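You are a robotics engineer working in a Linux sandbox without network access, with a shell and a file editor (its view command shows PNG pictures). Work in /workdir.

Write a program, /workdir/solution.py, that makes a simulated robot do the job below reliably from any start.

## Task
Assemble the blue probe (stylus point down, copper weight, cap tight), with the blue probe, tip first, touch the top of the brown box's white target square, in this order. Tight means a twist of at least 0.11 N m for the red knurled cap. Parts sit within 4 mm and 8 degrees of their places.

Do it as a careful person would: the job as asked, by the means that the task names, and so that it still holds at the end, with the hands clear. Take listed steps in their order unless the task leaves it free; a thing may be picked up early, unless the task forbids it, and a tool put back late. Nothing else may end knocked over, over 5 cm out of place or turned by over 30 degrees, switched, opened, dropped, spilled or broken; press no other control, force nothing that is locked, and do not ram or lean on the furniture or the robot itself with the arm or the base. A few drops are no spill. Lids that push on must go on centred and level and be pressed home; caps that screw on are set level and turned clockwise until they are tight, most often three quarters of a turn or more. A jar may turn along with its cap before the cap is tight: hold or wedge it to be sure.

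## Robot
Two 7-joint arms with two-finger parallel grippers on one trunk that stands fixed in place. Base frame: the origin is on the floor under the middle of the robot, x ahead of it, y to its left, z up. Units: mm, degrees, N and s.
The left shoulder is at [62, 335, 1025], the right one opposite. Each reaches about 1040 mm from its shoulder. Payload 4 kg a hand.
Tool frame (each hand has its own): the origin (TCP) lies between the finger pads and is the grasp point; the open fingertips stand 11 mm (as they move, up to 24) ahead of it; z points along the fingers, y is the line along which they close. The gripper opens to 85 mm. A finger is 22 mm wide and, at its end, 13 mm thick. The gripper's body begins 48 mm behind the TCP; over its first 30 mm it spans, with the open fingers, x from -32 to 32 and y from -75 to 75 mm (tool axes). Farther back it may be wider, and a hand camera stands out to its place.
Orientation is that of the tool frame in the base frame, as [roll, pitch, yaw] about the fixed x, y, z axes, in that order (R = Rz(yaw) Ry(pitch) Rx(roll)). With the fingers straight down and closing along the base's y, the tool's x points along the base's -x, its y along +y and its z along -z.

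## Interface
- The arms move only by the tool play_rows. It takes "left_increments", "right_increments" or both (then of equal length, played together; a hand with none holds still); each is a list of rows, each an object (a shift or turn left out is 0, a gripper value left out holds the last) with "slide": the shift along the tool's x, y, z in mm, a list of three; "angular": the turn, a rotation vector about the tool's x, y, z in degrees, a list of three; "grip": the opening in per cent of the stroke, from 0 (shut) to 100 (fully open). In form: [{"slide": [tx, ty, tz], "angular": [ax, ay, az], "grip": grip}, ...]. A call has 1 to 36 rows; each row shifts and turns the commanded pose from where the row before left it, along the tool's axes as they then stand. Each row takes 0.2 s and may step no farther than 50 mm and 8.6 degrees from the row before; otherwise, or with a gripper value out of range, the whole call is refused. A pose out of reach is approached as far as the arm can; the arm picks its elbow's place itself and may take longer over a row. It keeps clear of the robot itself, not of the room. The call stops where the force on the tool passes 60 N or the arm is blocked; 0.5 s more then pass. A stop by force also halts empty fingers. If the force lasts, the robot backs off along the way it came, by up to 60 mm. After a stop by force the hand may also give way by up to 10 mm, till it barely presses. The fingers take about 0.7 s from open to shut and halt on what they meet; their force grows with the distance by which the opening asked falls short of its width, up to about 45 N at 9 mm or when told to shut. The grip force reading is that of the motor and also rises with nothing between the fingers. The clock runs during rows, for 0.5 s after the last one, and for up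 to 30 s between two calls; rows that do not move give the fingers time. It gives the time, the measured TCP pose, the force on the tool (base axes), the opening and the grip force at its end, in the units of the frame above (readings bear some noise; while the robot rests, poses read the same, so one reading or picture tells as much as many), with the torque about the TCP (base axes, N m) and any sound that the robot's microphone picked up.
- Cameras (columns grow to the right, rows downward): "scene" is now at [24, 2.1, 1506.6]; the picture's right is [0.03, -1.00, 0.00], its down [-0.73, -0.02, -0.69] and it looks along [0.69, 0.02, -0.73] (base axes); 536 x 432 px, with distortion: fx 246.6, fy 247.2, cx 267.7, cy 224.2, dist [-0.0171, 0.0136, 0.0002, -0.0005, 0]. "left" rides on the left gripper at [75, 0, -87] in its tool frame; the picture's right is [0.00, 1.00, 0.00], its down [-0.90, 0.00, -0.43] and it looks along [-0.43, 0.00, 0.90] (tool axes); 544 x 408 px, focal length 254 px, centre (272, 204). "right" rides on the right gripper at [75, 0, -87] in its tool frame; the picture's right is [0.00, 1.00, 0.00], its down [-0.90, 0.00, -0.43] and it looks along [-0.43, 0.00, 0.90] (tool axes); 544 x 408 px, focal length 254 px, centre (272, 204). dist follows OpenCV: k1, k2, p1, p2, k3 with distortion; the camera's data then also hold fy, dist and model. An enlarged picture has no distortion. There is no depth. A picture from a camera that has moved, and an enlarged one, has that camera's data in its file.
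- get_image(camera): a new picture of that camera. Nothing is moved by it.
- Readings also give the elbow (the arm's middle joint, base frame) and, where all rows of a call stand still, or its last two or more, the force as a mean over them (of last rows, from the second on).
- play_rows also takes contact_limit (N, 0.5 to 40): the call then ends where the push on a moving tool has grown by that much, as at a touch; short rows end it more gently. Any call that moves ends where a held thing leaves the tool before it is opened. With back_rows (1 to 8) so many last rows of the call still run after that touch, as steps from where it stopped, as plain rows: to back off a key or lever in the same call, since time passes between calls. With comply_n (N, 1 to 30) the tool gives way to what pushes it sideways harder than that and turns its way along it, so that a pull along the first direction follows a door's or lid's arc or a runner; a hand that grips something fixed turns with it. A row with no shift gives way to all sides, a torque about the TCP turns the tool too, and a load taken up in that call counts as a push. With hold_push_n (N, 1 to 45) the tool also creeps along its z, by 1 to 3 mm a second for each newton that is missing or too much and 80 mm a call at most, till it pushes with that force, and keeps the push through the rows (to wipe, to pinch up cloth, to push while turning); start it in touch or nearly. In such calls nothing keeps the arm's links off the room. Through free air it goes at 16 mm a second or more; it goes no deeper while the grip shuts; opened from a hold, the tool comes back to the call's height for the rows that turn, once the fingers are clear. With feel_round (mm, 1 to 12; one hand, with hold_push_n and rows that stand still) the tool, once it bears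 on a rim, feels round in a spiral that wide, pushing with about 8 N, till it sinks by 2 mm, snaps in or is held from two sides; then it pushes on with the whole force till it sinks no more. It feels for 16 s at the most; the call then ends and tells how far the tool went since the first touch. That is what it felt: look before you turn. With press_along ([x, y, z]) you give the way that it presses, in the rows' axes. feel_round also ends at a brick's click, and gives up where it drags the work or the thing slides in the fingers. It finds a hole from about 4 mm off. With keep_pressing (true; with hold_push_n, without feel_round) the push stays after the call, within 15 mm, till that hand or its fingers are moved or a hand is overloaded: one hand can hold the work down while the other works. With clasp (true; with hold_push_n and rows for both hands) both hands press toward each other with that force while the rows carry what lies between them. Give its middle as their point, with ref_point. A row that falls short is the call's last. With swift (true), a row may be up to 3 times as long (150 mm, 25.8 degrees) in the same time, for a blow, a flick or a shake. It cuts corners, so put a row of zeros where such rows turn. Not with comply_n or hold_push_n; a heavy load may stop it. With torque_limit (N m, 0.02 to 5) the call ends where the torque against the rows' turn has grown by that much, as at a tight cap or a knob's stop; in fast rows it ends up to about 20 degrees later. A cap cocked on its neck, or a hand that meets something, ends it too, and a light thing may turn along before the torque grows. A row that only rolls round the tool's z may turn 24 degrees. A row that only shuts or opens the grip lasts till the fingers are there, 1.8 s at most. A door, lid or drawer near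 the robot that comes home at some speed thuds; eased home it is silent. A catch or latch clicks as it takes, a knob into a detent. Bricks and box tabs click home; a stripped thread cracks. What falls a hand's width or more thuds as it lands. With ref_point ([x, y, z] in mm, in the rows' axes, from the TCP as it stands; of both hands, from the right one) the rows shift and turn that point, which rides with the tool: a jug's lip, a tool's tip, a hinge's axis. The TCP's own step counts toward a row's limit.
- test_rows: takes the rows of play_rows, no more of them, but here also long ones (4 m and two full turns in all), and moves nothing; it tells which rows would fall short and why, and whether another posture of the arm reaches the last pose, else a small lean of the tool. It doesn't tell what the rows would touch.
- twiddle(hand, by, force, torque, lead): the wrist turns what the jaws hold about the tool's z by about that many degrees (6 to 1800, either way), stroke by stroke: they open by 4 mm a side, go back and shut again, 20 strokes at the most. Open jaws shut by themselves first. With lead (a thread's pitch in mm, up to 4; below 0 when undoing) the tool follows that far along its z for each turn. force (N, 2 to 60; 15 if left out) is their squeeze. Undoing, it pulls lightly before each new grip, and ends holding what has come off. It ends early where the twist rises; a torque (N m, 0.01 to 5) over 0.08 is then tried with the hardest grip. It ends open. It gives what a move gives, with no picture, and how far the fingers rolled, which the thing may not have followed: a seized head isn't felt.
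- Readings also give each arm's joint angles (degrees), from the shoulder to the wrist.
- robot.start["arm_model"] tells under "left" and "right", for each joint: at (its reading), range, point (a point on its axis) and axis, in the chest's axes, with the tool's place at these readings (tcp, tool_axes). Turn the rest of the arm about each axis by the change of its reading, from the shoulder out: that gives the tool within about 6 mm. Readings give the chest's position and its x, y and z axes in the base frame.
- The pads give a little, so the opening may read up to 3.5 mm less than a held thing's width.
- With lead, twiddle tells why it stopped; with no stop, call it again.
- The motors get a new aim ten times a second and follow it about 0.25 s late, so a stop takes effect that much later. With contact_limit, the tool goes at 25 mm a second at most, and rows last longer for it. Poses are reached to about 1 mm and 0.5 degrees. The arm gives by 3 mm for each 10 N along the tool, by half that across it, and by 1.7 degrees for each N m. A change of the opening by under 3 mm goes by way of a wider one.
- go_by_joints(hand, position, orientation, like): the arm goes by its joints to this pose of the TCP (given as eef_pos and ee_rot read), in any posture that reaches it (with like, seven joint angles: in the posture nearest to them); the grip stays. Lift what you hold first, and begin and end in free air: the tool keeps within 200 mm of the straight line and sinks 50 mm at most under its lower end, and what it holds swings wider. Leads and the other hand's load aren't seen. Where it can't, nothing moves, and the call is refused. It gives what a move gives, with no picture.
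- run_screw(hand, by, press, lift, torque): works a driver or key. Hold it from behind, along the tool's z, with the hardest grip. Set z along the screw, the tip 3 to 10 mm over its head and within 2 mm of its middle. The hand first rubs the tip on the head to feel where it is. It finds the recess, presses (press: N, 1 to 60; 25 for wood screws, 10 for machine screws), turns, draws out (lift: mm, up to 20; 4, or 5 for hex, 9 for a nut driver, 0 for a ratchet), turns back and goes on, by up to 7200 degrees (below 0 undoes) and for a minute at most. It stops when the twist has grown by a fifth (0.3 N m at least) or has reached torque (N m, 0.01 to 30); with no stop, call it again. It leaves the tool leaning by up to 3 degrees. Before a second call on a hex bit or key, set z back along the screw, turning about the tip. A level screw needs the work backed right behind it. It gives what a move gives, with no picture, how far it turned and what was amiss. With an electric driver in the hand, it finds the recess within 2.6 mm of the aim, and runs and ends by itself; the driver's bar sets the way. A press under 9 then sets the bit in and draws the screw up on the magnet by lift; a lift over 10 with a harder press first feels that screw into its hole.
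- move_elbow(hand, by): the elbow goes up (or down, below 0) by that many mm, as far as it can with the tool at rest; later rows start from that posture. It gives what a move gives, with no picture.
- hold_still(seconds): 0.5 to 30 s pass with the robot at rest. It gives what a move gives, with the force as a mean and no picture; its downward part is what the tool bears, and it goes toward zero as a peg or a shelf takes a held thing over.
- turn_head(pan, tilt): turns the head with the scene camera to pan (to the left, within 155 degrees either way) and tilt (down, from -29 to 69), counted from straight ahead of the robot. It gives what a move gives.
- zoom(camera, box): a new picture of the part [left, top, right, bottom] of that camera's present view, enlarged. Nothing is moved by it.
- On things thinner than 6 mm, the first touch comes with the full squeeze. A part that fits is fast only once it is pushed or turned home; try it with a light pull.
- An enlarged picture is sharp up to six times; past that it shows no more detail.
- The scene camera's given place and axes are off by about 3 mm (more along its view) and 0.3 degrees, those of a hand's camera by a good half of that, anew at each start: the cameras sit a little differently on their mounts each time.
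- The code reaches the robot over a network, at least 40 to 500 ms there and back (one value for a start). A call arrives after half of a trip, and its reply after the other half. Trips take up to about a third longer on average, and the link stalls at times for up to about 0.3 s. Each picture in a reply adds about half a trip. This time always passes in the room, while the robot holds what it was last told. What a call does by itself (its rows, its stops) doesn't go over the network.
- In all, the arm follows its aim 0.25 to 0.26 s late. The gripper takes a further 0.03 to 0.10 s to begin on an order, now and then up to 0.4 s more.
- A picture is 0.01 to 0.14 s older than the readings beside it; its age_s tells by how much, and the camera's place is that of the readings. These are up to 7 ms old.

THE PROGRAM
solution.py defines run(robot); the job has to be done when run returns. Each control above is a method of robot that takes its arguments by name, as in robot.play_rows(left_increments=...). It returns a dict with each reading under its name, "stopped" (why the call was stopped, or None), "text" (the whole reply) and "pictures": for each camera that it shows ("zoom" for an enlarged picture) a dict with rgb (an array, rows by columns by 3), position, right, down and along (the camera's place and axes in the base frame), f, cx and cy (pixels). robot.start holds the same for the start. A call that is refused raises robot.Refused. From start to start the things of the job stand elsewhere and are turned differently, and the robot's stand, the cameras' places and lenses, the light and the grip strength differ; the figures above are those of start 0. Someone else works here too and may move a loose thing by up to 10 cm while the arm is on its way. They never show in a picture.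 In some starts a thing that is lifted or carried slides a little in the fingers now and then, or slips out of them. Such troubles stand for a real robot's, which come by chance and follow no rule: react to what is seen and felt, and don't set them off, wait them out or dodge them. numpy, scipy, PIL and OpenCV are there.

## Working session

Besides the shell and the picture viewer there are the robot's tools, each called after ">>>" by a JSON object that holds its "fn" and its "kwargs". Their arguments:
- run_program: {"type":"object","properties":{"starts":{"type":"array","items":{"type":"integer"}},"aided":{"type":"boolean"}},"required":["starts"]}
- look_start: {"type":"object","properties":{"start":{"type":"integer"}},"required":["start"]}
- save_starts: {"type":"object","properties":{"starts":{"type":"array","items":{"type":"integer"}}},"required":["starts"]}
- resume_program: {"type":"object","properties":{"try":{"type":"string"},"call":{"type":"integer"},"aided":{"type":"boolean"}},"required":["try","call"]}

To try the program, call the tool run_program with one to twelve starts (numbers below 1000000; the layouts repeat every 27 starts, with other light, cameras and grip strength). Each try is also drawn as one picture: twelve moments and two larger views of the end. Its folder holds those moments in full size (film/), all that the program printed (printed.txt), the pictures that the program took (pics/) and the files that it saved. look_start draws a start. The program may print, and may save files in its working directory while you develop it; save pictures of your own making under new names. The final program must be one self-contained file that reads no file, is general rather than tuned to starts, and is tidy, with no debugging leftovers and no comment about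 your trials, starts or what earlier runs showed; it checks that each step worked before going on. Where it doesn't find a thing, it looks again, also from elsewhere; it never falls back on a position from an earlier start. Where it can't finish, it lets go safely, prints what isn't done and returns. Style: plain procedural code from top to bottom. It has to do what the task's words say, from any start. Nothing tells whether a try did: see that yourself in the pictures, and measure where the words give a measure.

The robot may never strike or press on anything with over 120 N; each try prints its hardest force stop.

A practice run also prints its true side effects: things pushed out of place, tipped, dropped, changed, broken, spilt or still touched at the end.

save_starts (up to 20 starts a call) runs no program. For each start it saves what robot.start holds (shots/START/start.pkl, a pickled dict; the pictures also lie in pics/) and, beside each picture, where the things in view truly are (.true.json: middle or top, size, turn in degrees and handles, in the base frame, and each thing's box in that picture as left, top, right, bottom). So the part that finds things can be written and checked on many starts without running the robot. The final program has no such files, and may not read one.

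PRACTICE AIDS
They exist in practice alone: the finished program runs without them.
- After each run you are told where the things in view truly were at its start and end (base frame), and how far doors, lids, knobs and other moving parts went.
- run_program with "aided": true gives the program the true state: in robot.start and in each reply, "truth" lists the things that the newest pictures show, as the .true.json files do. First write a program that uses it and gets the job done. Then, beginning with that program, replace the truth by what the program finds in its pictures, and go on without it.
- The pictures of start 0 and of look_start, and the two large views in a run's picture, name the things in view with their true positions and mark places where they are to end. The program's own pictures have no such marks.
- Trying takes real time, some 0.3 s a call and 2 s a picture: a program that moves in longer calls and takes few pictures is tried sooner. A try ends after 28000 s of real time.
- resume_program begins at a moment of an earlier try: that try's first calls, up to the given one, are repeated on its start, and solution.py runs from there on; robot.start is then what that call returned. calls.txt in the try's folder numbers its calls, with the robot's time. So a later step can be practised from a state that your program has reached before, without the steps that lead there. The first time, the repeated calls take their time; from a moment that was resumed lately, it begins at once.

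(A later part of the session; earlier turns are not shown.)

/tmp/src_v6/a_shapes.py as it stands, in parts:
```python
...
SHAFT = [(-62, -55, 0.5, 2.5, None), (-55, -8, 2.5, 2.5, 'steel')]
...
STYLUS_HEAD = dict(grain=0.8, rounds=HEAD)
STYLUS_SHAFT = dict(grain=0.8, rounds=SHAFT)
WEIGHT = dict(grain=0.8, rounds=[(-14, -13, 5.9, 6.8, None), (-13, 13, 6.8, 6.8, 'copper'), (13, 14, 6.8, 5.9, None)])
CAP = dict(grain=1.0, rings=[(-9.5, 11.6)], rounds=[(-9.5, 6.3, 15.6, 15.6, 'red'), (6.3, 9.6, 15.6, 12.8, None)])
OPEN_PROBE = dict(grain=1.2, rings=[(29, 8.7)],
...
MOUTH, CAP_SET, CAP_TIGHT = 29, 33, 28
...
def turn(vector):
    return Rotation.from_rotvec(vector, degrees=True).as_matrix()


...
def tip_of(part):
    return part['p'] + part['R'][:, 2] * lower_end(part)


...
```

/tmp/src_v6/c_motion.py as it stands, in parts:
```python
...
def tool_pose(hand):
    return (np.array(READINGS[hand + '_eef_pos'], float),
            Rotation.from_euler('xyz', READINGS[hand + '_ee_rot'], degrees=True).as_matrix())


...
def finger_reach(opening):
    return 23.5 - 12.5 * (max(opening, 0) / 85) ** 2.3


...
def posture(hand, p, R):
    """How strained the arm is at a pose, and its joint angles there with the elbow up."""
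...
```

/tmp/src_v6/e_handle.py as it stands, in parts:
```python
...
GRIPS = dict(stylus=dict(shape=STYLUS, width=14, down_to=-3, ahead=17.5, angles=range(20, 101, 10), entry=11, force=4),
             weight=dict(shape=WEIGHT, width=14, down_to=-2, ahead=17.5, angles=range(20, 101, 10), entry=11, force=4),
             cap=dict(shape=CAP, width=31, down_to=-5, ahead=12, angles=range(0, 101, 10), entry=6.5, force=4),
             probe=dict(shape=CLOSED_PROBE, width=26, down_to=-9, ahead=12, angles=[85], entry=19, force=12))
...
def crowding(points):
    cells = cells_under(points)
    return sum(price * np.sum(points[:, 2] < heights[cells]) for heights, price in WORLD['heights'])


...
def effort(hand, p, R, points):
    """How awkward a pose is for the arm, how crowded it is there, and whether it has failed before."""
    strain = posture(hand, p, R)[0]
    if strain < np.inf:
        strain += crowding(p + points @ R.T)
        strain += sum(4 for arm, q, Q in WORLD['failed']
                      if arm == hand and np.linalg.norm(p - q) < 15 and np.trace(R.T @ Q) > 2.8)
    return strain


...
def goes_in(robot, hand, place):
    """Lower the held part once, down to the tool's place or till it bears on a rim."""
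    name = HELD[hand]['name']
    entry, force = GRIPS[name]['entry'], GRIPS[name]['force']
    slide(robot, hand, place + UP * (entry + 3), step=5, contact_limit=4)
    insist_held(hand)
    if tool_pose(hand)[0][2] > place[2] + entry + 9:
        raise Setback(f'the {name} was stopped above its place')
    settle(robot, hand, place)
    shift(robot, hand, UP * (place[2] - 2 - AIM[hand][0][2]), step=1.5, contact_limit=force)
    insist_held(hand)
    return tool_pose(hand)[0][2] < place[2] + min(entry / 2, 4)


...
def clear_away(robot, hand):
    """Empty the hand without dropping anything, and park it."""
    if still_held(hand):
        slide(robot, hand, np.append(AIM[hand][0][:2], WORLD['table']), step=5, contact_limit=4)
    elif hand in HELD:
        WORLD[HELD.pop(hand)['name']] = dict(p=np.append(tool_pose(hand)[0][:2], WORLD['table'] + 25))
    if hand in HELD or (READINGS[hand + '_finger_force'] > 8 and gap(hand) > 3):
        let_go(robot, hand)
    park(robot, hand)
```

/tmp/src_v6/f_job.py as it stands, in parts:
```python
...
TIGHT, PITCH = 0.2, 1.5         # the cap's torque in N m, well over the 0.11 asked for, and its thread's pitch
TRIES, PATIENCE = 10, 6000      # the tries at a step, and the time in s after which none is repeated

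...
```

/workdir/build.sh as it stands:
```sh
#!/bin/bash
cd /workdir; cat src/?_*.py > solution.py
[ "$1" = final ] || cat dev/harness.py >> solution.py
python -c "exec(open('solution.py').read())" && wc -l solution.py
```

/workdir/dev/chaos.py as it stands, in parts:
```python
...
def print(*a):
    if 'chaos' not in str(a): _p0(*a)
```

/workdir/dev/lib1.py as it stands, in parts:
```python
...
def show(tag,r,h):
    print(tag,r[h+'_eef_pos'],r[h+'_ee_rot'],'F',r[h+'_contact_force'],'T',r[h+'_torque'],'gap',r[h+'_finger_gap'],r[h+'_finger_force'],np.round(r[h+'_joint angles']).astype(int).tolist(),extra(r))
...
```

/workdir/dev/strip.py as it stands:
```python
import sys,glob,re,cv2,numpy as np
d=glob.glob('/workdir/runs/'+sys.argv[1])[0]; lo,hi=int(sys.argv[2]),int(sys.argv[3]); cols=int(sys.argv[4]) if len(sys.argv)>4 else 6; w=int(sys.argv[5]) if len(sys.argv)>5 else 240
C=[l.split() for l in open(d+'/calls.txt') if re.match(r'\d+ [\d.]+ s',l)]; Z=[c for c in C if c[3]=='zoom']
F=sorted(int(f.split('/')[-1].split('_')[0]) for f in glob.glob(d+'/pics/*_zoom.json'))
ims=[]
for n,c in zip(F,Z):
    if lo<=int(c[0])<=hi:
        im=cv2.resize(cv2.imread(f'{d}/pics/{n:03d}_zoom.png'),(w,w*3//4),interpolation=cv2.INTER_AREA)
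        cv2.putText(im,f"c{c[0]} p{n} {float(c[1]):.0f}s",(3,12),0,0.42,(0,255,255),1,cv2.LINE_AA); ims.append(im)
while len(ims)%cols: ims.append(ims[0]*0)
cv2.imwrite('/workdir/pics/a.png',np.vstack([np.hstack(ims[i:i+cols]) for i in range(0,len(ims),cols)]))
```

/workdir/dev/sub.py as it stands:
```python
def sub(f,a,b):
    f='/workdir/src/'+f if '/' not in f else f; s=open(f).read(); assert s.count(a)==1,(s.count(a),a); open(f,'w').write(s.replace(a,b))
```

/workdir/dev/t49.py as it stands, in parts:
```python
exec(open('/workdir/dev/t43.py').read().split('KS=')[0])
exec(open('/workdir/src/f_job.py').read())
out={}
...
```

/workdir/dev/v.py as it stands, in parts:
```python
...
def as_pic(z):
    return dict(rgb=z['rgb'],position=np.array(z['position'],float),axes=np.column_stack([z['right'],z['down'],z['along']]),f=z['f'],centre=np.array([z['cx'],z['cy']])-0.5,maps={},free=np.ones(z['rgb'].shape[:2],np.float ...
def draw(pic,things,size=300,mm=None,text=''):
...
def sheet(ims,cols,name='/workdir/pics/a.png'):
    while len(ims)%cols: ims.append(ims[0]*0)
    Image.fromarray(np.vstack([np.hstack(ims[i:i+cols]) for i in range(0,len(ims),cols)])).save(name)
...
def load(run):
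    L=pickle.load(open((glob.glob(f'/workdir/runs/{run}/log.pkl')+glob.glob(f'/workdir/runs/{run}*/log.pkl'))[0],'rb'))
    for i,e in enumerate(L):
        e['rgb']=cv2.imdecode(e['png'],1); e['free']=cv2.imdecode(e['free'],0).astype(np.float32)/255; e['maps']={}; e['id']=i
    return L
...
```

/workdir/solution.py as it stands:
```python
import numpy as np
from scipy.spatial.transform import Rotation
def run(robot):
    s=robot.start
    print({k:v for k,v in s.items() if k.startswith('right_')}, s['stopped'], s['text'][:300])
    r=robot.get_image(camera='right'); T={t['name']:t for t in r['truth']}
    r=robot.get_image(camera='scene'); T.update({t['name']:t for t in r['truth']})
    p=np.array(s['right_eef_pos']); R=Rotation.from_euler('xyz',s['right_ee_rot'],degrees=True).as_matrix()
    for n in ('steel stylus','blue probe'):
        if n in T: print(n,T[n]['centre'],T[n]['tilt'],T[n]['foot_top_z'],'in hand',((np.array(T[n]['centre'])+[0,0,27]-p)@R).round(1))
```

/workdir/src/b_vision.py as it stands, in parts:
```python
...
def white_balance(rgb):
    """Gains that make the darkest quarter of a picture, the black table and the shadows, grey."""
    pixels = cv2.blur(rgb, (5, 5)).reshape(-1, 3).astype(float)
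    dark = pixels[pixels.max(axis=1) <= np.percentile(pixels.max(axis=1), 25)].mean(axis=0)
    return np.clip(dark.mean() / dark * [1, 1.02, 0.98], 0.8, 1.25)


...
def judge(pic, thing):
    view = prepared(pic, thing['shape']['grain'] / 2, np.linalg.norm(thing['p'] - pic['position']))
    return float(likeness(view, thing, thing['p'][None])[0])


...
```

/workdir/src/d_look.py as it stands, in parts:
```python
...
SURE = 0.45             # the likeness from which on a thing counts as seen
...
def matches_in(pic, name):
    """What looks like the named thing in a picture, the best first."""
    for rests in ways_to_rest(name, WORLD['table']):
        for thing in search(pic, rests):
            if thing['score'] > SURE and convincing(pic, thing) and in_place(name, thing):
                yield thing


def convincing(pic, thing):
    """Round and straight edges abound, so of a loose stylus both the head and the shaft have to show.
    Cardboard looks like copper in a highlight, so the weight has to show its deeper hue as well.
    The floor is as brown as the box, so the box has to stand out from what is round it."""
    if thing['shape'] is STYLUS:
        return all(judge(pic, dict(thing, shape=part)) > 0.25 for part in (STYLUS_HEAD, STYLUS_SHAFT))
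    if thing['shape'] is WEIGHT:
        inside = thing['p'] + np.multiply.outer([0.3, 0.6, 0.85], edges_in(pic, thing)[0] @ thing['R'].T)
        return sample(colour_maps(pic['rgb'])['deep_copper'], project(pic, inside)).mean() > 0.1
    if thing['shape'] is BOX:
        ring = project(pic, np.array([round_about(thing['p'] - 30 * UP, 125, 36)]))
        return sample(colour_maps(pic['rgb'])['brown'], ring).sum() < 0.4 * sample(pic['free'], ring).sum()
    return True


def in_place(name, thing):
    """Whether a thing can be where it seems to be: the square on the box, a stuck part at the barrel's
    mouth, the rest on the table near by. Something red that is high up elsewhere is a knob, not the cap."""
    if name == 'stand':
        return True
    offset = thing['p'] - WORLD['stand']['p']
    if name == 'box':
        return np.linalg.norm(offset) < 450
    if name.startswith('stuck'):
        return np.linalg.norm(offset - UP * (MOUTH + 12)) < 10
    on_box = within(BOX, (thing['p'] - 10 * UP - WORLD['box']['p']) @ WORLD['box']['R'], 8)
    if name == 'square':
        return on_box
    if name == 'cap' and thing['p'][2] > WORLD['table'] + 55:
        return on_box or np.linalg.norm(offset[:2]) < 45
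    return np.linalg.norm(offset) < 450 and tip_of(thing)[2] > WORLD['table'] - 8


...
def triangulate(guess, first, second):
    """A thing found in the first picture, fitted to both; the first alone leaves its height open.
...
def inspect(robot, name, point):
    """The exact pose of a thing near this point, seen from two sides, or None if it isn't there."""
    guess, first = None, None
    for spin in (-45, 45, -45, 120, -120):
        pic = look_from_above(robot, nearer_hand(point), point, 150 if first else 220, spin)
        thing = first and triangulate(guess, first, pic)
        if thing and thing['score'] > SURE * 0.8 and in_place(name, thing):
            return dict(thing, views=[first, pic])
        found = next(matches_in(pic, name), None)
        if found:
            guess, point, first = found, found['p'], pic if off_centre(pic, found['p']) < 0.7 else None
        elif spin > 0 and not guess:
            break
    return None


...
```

```bash
cd /workdir && cp /tmp/solution_031.py solution.py && python - <<'E'
import sys,glob,re,cv2,numpy as np
d='/workdir/runs/032_start377577'
C=[l.split() for l in open(d+'/calls.txt') if re.match(r'\d+ [\d.]+ s',l)]; Z=[c for c in C if c[3]=='zoom']
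F=sorted(int(f.split('/')[-1].split('_')[0]) for f in glob.glob(d+'/pics/*_zoom.json'))
import json
ims=[]; w=250
P=[(n,c,json.load(open(f'{d}/pics/{n:03d}_zoom.json'))) for n,c in zip(F,Z)]
print(len(P))
for i,(n,c,j) in enumerate(P):
    # the last look before a grasp: low camera, fingers nearly shut
    if int(c[0])>290 and j['position'][2]<1010:
        for n,c,j in P[i-2:i+1]:
            im=cv2.resize(cv2.imread(f'{d}/pics/{n:03d}_zoom.png'),(w,w*3//4),interpolation=cv2.INTER_AREA)
            cv2.putText(im,f"c{c[0]} p{n} {float(c[1]):.0f}s",(3,12),0,0.42,(0,255,255),1,cv2.LINE_AA); ims.append(im)
cols=6
while len(ims)%cols: ims.append(ims[0]*0)
cv2.imwrite('/workdir/pics/a.png',np.vstack([np.hstack(ims[i:i+cols]) for i in range(0,len(ims),cols)]))
E
```

```text
189
```

View /workdir/pics/a.png

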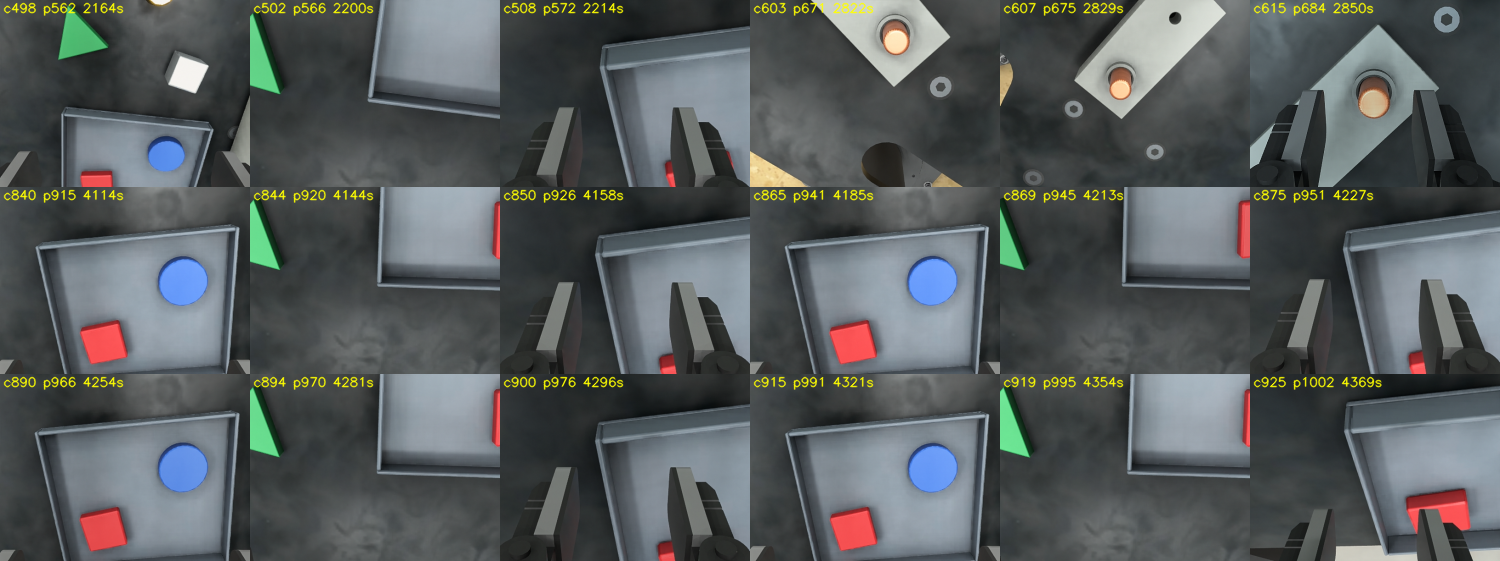

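```bash
cd /workdir && cat > dev/t51.py <<'E'
exec(open('/workdir/dev/v.py').read())
for f in ('c_motion','d_look','e_handle'): exec(open(f'/workdir/src/{f}.py').read())
import json
cv2.setNumThreads(1)
def rd(run,n,kind='zoom'):
    z=json.load(open(f'/workdir/runs/{run}/pics/{n:03d}_{kind}.json')); z['rgb']=np.array(Image.open(f'/workdir/runs/{run}/pics/{n:03d}_{kind}.png').convert('RGB')); return z
out=[]
if sys.argv[1]=='false':
    run='032_start377577'; g=white_balance(rd(run,0,'right')['rgb'])
    WORLD.update(table=800.5,stand=dict(p=np.array([566,-14,888.5])),box=dict(p=np.array([722,47,860.]),R=turn(UP*38)))
    for pair in ((562,566),(671,675),(915,920),(941,945)):
        v=[]
        for n in pair:
            pic=as_pic(rd(run,n)); pic['rgb']=np.clip(pic['rgb']*g,0,255).astype(np.uint8); v.append(pic)
        m=next(matches_in(v[0],'stylus'),None)
        if m is None: print(pair,'none'); continue
        out.append((str(pair),triangulate(m,*v),v,-1))
else:
    for f in sorted(glob.glob('/workdir/runs/0*/log.pkl')):
        run=f.split('/')[-2]
        if run<'018': continue
        L=load(run)
        for e in L:
            if e['by'][0] in('take',) and 'insert_stylus' in e['by'] and e['fits']:
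                t=e['world']['stylus']
                v=[x for x in L[:e['id']] if x['by'][0]=='look_from_above'][-2:]
                if 'shape' not in t or (len(t['shape']['rounds'])<4 and run not in('022_start16','026_start28')): continue
                tr=v[1]['truth']['steel stylus']
                out.append((f"{run} {e['id']}",t,[dict(x) for x in v],np.linalg.norm(t['p']-t['R'][:,2]*27-tr['centre'])))
for name,t,v,er in out:
    print(name,len(t['shape']['rounds']),t['p'].round(),f"tilt {np.degrees(np.arccos(t['R'][2,2])):.0f} err {er:.0f}",[[round(judge(p,dict(t,shape=s)),2) for s in (t['shape'],STYLUS_HEAD,STYLUS_SHAFT)] for p in v])
sheet([draw(p,[t],130) for _,t,v,_ in out for p in v],12,f'/workdir/pics/{sys.argv[1]}.png')
E
export OMP_NUM_THREADS=1 OPENBLAS_NUM_THREADS=1; python dev/t51.py false & python dev/t51.py true > /tmp/o1.txt; wait; cat /tmp/o1.txt
```

```text
(562, 566) 4 [ 530. -273.  808.] tilt 82 err -1 [[0.45, 0.3, 0.53], [0.29, -0.06, 0.54]]
(671, 675) 3 [ 444. -102.  847.] tilt 13 err -1 [[0.55, 0.83, -0.36], [0.41, 0.39, -0.19]]
(915, 920) 4 [ 523. -274.  808.] tilt 83 err -1 [[0.44, 0.39, 0.41], [0.4, 0.29, 0.42]]
(941, 945) 4 [ 530. -279.  838.] tilt 83 err -1 [[0.43, 0.35, 0.43], [0.39, 0.28, 0.41]]
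018_start10 22 4 [709. -41. 834.] tilt 85 err 4 [[0.59, 0.51, 0.31], [0.5, 0.38, 0.6]]
022_start16 12 3 [585. -41. 866.] tilt 1 err 1 [[0.67, 0.78, -0.04], [0.66, 0.73, 0.09]]
024_start4 28 4 [499.  87. 808.] tilt 83 err 1 [[0.77, 0.7, 0.83], [0.59, 0.38, 0.7]]
024_start4 36 4 [665. -37. 808.] tilt 82 err 1 [[0.55, 0.43, 0.65], [0.71, 0.56, 0.76]]
024_start6 41 4 [788.  11. 808.] tilt 82 err 2 [[0.49, 0.44, 0.51], [0.65, 0.53, 0.74]]
025_start3 32 4 [581.  93. 808.] tilt 93 err 1 [[0.6, 0.49, 0.66], [0.63, 0.51, 0.7]]
025_start3 38 4 [578. 108. 808.] tilt 83 err 1 [[0.7, 0.57, 0.79], [0.68, 0.54, 0.78]]
025_start3 56 4 [533.  11. 808.] tilt 82 err 1 [[0.63, 0.5, 0.62], [0.68, 0.52, 0.72]]
025_start6 29 4 [ 418. -365.  808.] tilt 83 err 1 [[0.69, 0.62, 0.68], [0.53, 0.33, 0.66]]
025_start6 42 4 [ 658. -169.  808.] tilt 82 err 2 [[0.65, 0.5, 0.7], [0.62, 0.41, 0.77]]
025_start7 32 4 [614. 190. 808.] tilt 83 err 1 [[0.64, 0.5, 0.74], [0.64, 0.36, 0.91]]
025_start7 38 4 [737.  47. 808.] tilt 84 err 1 [[0.66, 0.59, 0.71], [0.58, 0.38, 0.66]]
025_start7 44 4 [740.  43. 808.] tilt 80 err 2 [[0.65, 0.59, 0.71], [0.66, 0.53, 0.68]]
025_start7 50 4 [692.  19. 808.] tilt 83 err 1 [[0.65, 0.51, 0.74], [0.6, 0.45, 0.65]]
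025_start7 56 4 [574. 109. 808.] tilt 86 err 1 [[0.61, 0.43, 0.74], [0.7, 0.59, 0.79]]
025_start7 62 4 [521. 118. 808.] tilt 85 err 1 [[0.59, 0.47, 0.68], [0.69, 0.62, 0.74]]
025_start7 69 4 [554.  52. 838.] tilt 84 err 2 [[0.58, 0.45, 0.58], [0.64, 0.55, 0.68]]
025_start7 110 4 [ 622. -138.  805.] tilt 18 err 1151 [[0.82, 0.82, 0.51], [0.74, 0.74, 0.2]]
025_start8 19 4 [681. -12. 838.] tilt 83 err 2 [[0.57, 0.49, 0.64], [0.49, 0.28, 0.59]]
025_start8 25 4 [681. -12. 838.] tilt 82 err 2 [[0.6, 0.52, 0.66], [0.47, 0.28, 0.56]]
025_start8 31 4 [681. -12. 838.] tilt 83 err 1 [[0.53, 0.43, 0.62], [0.45, 0.27, 0.54]]
025_start8 37 4 [681. -12. 838.] tilt 83 err 2 [[0.54, 0.42, 0.64], [0.48, 0.29, 0.55]]
025_start8 43 4 [681. -12. 838.] tilt 82 err 2 [[0.59, 0.53, 0.65], [0.47, 0.26, 0.56]]
026_start28 13 3 [547.  32. 867.] tilt 3 err 1 [[0.66, 0.78, -0.06], [0.58, 0.66, 0.01]]
```

```bash
cd /workdir && sed -i 's/(t\[.shape.\],STYLUS_HEAD,STYLUS_SHAFT)/(STYLUS_SHAFT,dict(grain=0.8,rounds=[(-90,-60,2.5,2.5,None)]),dict(grain=0.8,rounds=[(12,40,2.5,2.5,None)]))/' dev/t51.py; export OMP_NUM_THREADS=1 OPENBLAS_NUM_THREADS=1; python dev/t51.py false & python dev/t51.py true > /tmp/o1.txt; wait; cut -d' ' -f1,2 /tmp/o1.txt | paste - <(sed 's/.*err [0-9]* //' /tmp/o1.txt)
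```

```text
(562, 566) 4 [ 530. -273.  808.] tilt 82 err -1 [[0.53, 0.36, -0.19], [0.54, 0.24, -0.14]]
(671, 675) 3 [ 444. -102.  847.] tilt 13 err -1 [[-0.36, 0.0, -0.16], [-0.19, -0.01, -0.22]]
(915, 920) 4 [ 523. -274.  808.] tilt 83 err -1 [[0.41, 0.39, 0.04], [0.42, 0.31, 0.01]]
(941, 945) 4 [ 530. -279.  838.] tilt 83 err -1 [[0.43, 0.23, -0.06], [0.41, 0.28, -0.0]]
018_start10 22	[[0.31, 0.0, 0.07], [0.6, 0.06, -0.03]]
022_start16 12	[[-0.04, -0.06, -0.04], [0.09, -0.14, -0.11]]
024_start4 28	[[0.83, -0.07, 0.03], [0.7, -0.01, 0.01]]
024_start4 36	[[0.65, -0.04, -0.0], [0.76, -0.04, 0.01]]
024_start6 41	[[0.51, -0.04, 0.01], [0.74, -0.09, 0.01]]
025_start3 32	[[0.66, 0.07, 0.05], [0.7, 0.08, 0.08]]
025_start3 38	[[0.79, -0.09, 0.02], [0.78, 0.0, -0.01]]
025_start3 56	[[0.62, -0.02, -0.02], [0.72, -0.04, -0.02]]
025_start6 29	[[0.68, -0.03, -0.03], [0.66, -0.04, -0.02]]
025_start6 42	[[0.7, -0.06, -0.03], [0.77, -0.1, 0.03]]
025_start7 32	[[0.74, -0.07, 0.01], [0.91, 0.0, 0.01]]
025_start7 38	[[0.71, -0.05, -0.03], [0.66, -0.01, 0.01]]
025_start7 44	[[0.71, -0.04, -0.02], [0.68, 0.03, 0.03]]
025_start7 50	[[0.74, -0.07, -0.01], [0.65, 0.0, 0.01]]
025_start7 56	[[0.74, 0.1, -0.01], [0.79, 0.07, -0.04]]
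025_start7 62	[[0.68, -0.11, -0.03], [0.74, -0.13, -0.03]]
025_start7 69	[[0.58, -0.15, -0.03], [0.68, -0.09, 0.06]]
025_start7 110	[[0.51, 0.25, 0.81], [0.2, -0.47, -0.04]]
025_start8 19	[[0.64, -0.08, 0.01], [0.59, -0.13, 0.07]]
025_start8 25	[[0.66, -0.12, -0.0], [0.56, -0.13, 0.07]]
025_start8 31	[[0.62, -0.07, -0.01], [0.54, -0.09, 0.02]]
025_start8 37	[[0.64, -0.09, -0.01], [0.55, -0.12, 0.06]]
025_start8 43	[[0.65, -0.07, -0.02], [0.56, -0.13, 0.07]]
026_start28 13	[[-0.06, -0.02, -0.11], [0.01, 0.01, -0.09]]
```

```bash
cd /workdir && python - <<'E'
exec(open('/workdir/dev/sub.py').read())
sub('a_shapes.py','''STYLUS_SHAFT = dict(grain=0.8, rounds=SHAFT)
''','''STYLUS_SHAFT = dict(grain=0.8, rounds=SHAFT)
PAST_ITS_ENDS = [dict(grain=0.8, rounds=[(z, z + 28, 2.5, 2.5, None)]) for z in (-90, 12)]
''')
sub('d_look.py','''    """Round and straight edges abound, so of a loose stylus both the head and the shaft have to show.
''','''    """Round and straight edges abound, so a loose stylus has to show both head and shaft, and to end there.
''')
sub('d_look.py','''        return all(judge(pic, dict(thing, shape=part)) > 0.25 for part in (STYLUS_HEAD, STYLUS_SHAFT))
''','''        head, shaft, *past = (judge(pic, dict(thing, shape=s)) for s in (STYLUS_HEAD, STYLUS_SHAFT, *PAST_ITS_ENDS))
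        return min(head, shaft) > 0.25 and max(past) < 0.4 * shaft
''')
sub('d_look.py','''    return np.linalg.norm(offset) < 450 and tip_of(thing)[2] > WORLD['table'] - 8
''','''    return np.linalg.norm(offset) < 450 and tip_of(dict(thing, shape=GRIPS[name]['shape']))[2] > WORLD['table'] - 8
''')
sub('e_handle.py','''    name = HELD[hand]['name']
    entry, force = GRIPS[name]['entry'], GRIPS[name]['force']
''','''    name, R = HELD[hand]['name'], AIM[hand][1]
    entry, force = GRIPS[name]['entry'], GRIPS[name]['force']
    if name in ('stylus', 'weight'):        # however deep these sit in the fingers, the fingertips end on the mouth
        fingertips = 11 * abs(R[2, 0]) - finger_reach(gap(hand)) * R[2, 2]
        place = np.append(place[:2], max(place[2], WORLD['stand']['p'][2] + MOUTH + fingertips))
''')
E
python dev/strip.py 032_start441672 40 440 10 155
```

```text
(no output)
```

View /workdir/pics/a.png

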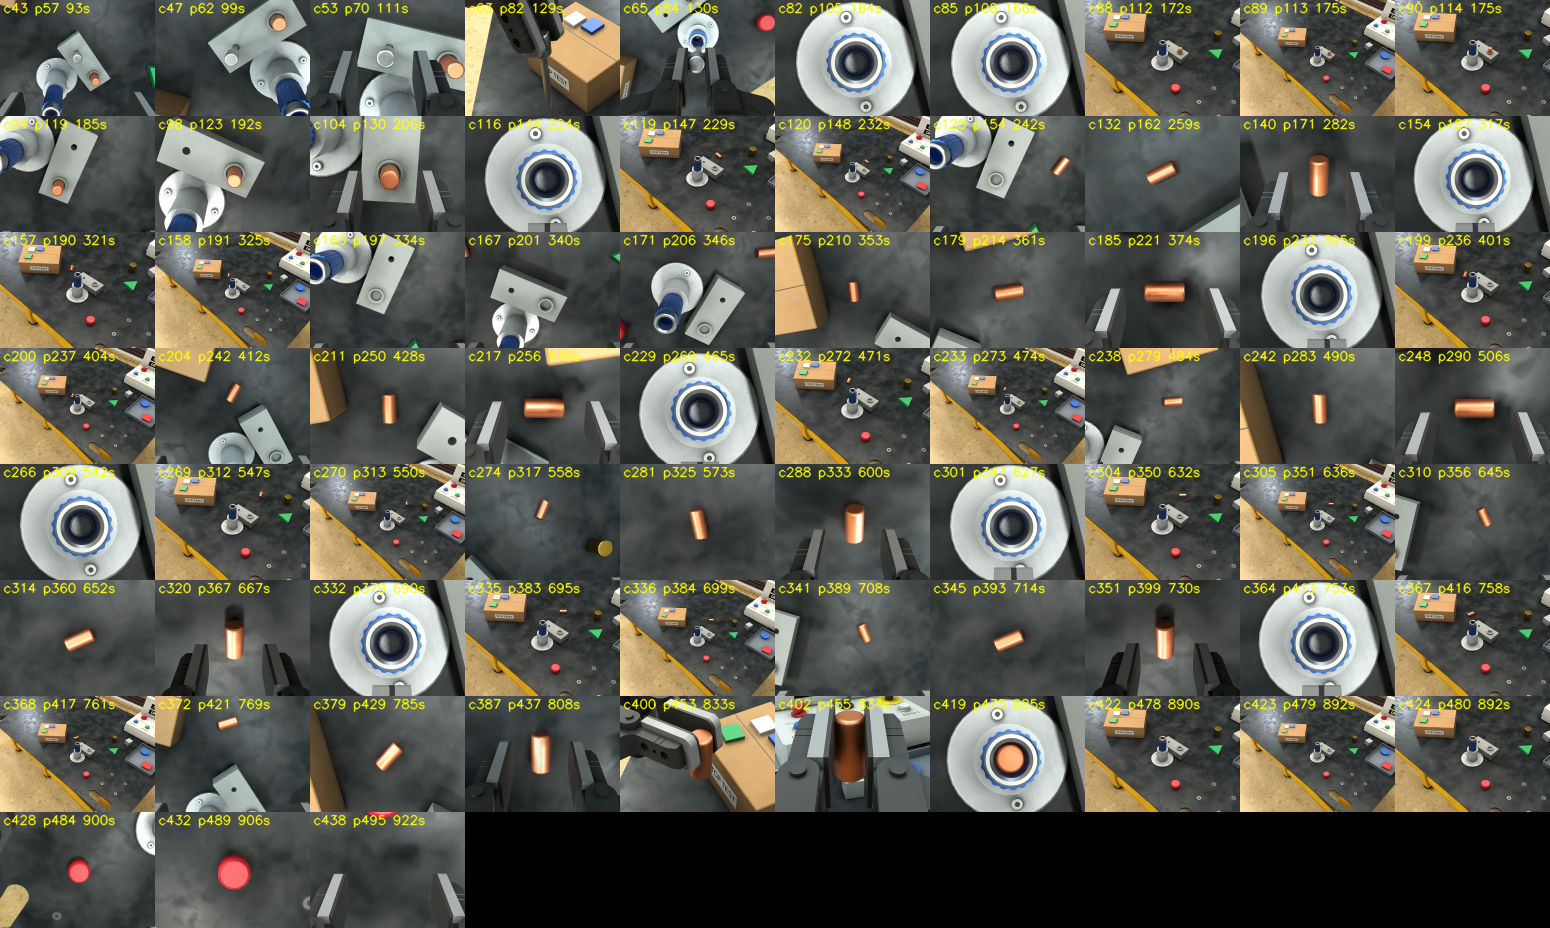

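```bash
cd /workdir && python - <<'E'
import re,json,glob
d='runs/032_start441672'
C=[l.split() for l in open(d+'/calls.txt') if re.match(r'\d+ [\d.]+ s',l)]
for c0 in (104,140,185,217,288,320,351,387):
    print(c0,' '.join(f"{c[3][:4]}:{float(c[1])-float(C[c0-1][1]):.1f}" for c in C[c0:c0+12]))
for n in (130,171,221,256,290,333,367,399,437,453,455): print(n,json.load(open(f'{d}/pics/{n:03d}_zoom.json'))['position'],json.load(open(f'{d}/pics/{n:03d}_zoom.json'))['along'])
E
head -3 runs/032_start441672/calls.txt; grep -h "gap 13\.\|gap 12\." runs/02[2-6]*/log.txt | awk '{for(i=1;i<=NF;i++) if($i=="gap") print $(i+1)}' | sort | uniq -c
```

```text
104 play:2.4 play:3.5 play:5.0 play:6.5 test:6.7 play:7.6 play:8.7 go_b:11.7 test:11.9 play:17.1 hold:18.3 zoom:18.5
140 play:2.4 play:3.3 play:4.2 play:5.5 play:7.0 play:8.8 play:10.1 go_b:18.1 play:19.0 go_b:27.9 test:28.2 play:33.4
185 play:2.5 play:3.5 play:4.6 play:6.3 play:8.6 play:9.8 go_b:13.1 test:13.4 play:19.3 hold:20.5 zoom:20.7 play:21.9
217 play:2.4 play:3.7 play:5.2 play:7.2 test:7.4 play:8.2 play:9.6 go_b:13.2 test:13.4 play:19.3 hold:20.5 zoom:20.7
288 play:2.4 play:3.3 play:4.2 play:5.1 play:6.5 play:8.0 play:10.3 play:11.3 go_b:19.5 test:19.7 play:25.6 hold:26.8
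320 play:2.3 play:3.2 play:4.2 play:5.5 play:7.0 play:7.9 play:10.2 go_b:16.3 test:16.5 play:21.6 hold:22.8 zoom:23.0
351 play:2.5 play:3.4 play:4.7 play:6.1 play:7.9 test:8.1 play:9.0 play:10.4 go_b:16.6 test:16.8 play:21.9 hold:23.1
387 play:2.4 play:3.3 play:4.6 play:6.1 play:8.0 play:9.3 go_b:12.0 play:16.2 play:17.5 test:18.7 play:23.5 hold:24.7
130 [613.8, -49.8, 1004.8] [-0.0601, -0.0767, -0.9953]
171 [753.0, -47.3, 943.4] [-0.3439, -0.2628, -0.9015]
221 [708.3, 38.2, 965.3] [-0.0175, -0.0902, -0.9958]
256 [679.3, 72.7, 955.0] [-0.0518, -0.2616, -0.9638]
290 [730.1, 24.5, 964.6] [-0.0241, -0.0905, -0.9957]
333 [639.3, -105.0, 929.1] [0.5644, -0.1539, -0.811]
367 [734.3, -199.2, 930.1] [-0.0006, 0.5806, -0.8141]
399 [731.4, -200.0, 931.6] [0.009, 0.5695, -0.8219]
437 [749.5, -62.6, 952.7] [-0.136, 0.2215, -0.9656]
453 [472.1, -182.4, 1228.9] [0.2452, 0.4262, -0.8708]
455 [525.7, 95.9, 1112.8] [0.3324, -0.9046, -0.2669]
1 8.4 s go_by_joints
2 16.6 s go_by_joints
3 16.8 s zoom
      6 12.7
     18 13.0
     38 13.1
     64 13.2
     21 13.3
     13 13.4
     99 13.5
     72 13.6
     29 13.7
     27 13.8
     36 13.9
```

```bash
cd /workdir && python - <<'E'
exec(open('/workdir/dev/sub.py').read())
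sub('e_handle.py','''    """How awkward a pose is for the arm, how crowded it is there, and whether it has failed before."""
    strain = posture(hand, p, R)[0]
    if strain < np.inf:
        strain += crowding(p + points @ R.T)
''','''    """How awkward a pose is for the arm, how crowded it is there, and whether it or this hand has just failed."""
    strain = posture(hand, p, R)[0]
    if strain < np.inf:
        strain += crowding(p + points @ R.T) + 2 * (hand == WORLD.get('dropped_by'))
''')
sub('e_handle.py','''        WORLD[HELD.pop(hand)['name']] = dict(p=np.append(tool_pose(hand)[0][:2], WORLD['table'] + 25))
''','''        WORLD[HELD.pop(hand)['name']] = dict(p=np.append(tool_pose(hand)[0][:2], WORLD['table'] + 25))
        WORLD['dropped_by'] = hand
''')
sub('f_job.py','TRIES, PATIENCE = 10, 6000 ','TRIES, PATIENCE = 20, 6000 ')
E
export OMP_NUM_THREADS=1 OPENBLAS_NUM_THREADS=1
cat > dev/t52.py <<'E'
exec(open('/workdir/dev/t51.py').read().split("out=[]")[0])
# first-view matches of loose styluses: still found?
for f in sorted(glob.glob('/workdir/runs/0*/log.pkl')):
    run=f.split('/')[-2]
    if run[:3] not in sys.argv[1].split(','): continue
    L=load(run)
    for e in L:
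        if e['by'][0]=='take' and 'insert_stylus' in e['by'] and len(e['world']['stylus'].get('shape',{}).get('rounds',()))==4:
            v=[x for x in L[:e['id']] if x['by'][0]=='look_from_above'][-2:]; WORLD.clear(); WORLD.update(e['world'])
            m=next(matches_in(v[0],'stylus'),None); t=m and triangulate(m,*v); tr=v[1]['truth']['steel stylus']
            print(run,e['id'],t and (round(t['score'],2),round(np.linalg.norm(t['p']-t['R'][:,2]*27-tr['centre'])),bool(in_place('stylus',t))),flush=True)
E
(timeout 570 python dev/t52.py 025 > /tmp/o1.txt 2>&1 &); timeout 560 python dev/t51.py false; timeout 400 python dev/t52.py 018,024; sleep 60; cat /tmp/o1.txt
```

```text
(562, 566) none
(915, 920) none
(671, 675) 3 [ 444. -102.  847.] tilt 13 err -1 [[-0.36, 0.0, -0.16], [-0.19, -0.01, -0.22]]
(941, 945) 4 [ 530. -279.  838.] tilt 83 err -1 [[0.43, 0.23, -0.06], [0.41, 0.28, -0.0]]
018_start10 22 (0.58, 3, True)
024_start4 28 (0.59, 1, True)
024_start4 36 (0.55, 1, True)
024_start6 41 (0.49, 2, True)
025_start3 32 (0.6, 1, True)
025_start3 38 (0.68, 1, True)
025_start3 56 (0.63, 1, True)
025_start6 29 (0.56, 7, True)
025_start6 42 (0.62, 2, True)
025_start7 32 (0.64, 1, True)
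025_start7 38 (0.58, 1, True)
025_start7 44 (0.66, 2, True)
025_start7 50 (0.6, 1, True)
025_start7 56 (0.6, 1, True)
025_start7 62 (0.59, 1, True)
```

```bash
cd /workdir && python - <<'E'
exec(open('/workdir/dev/sub.py').read())
sub('d_look.py','''        if thing and thing['score'] > SURE * 0.8 and in_place(name, thing):
            return dict(thing, views=[first, pic])
''','''        if (thing and thing['score'] > SURE * 0.8 and in_place(name, thing)
                and (convincing(first, thing) or convincing(pic, thing))):
            return dict(thing, views=[first, pic])
''')
E
cat > dev/t53.py <<'E'
exec(open('/workdir/dev/t51.py').read().split("out=[]")[0])
n=bad=0
for f in sorted(glob.glob('/workdir/runs/02*/log.pkl')):
    run=f.split('/')[-2]; L=load(run)
    for e in L:
        if e['by'][0]!='take': continue
        name={'insert_stylus':'stylus','insert_weight':'weight'}.get(next((b for b in e['by'] if b in('insert_stylus','insert_weight')),None))
        if not name or 'shape' not in e['world'].get(name,{}): continue
        t=e['world'][name]; v=[x for x in L[:e['id']] if x['by'][0]=='look_from_above'][-2:]; WORLD.clear(); WORLD.update(e['world'])
        t=dict(t,shape=next(s for s in(STYLUS,RACKED_STYLUS,WEIGHT) if s==t['shape']) if t['shape'] in (STYLUS,RACKED_STYLUS,WEIGHT) else t['shape'])
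        ok=in_place(name,t) and any(convincing(p,t) for p in v); n+=1
        if not ok: print('rejected',run,e['id'],name,'error',np.linalg.norm(t['p']-t['R'][:,2]*TZ[name]-v[1]['truth'][TN[name]]['centre']).round())
print(n,'checked')
E
OMP_NUM_THREADS=1 python dev/t53.py; tail -8 /tmp/o1.txt; ./build.sh final; awk 'length>120' solution.py | wc -l; cp solution.py /tmp/solution_035.py
```

```text
rejected 025_start3 24 stylus error 165.0
rejected 025_start3 65 stylus error 149.0
rejected 025_start3 71 stylus error 154.0
rejected 025_start3 77 stylus error 154.0
rejected 025_start3 83 stylus error 154.0
rejected 025_start3 89 stylus error 154.0
rejected 025_start7 110 stylus error 1151.0
rejected 026_start49 24 weight error 523.0
rejected 026_start49 36 weight error 498.0
82 checked
025_start6 42 (0.62, 2, True)
025_start7 32 (0.64, 1, True)
025_start7 38 (0.58, 1, True)
025_start7 44 (0.66, 2, True)
025_start7 50 (0.6, 1, True)
025_start7 56 (0.6, 1, True)
025_start7 62 (0.59, 1, True)
025_start7 69 (0.58, 2, True)
1577 solution.py
0
```

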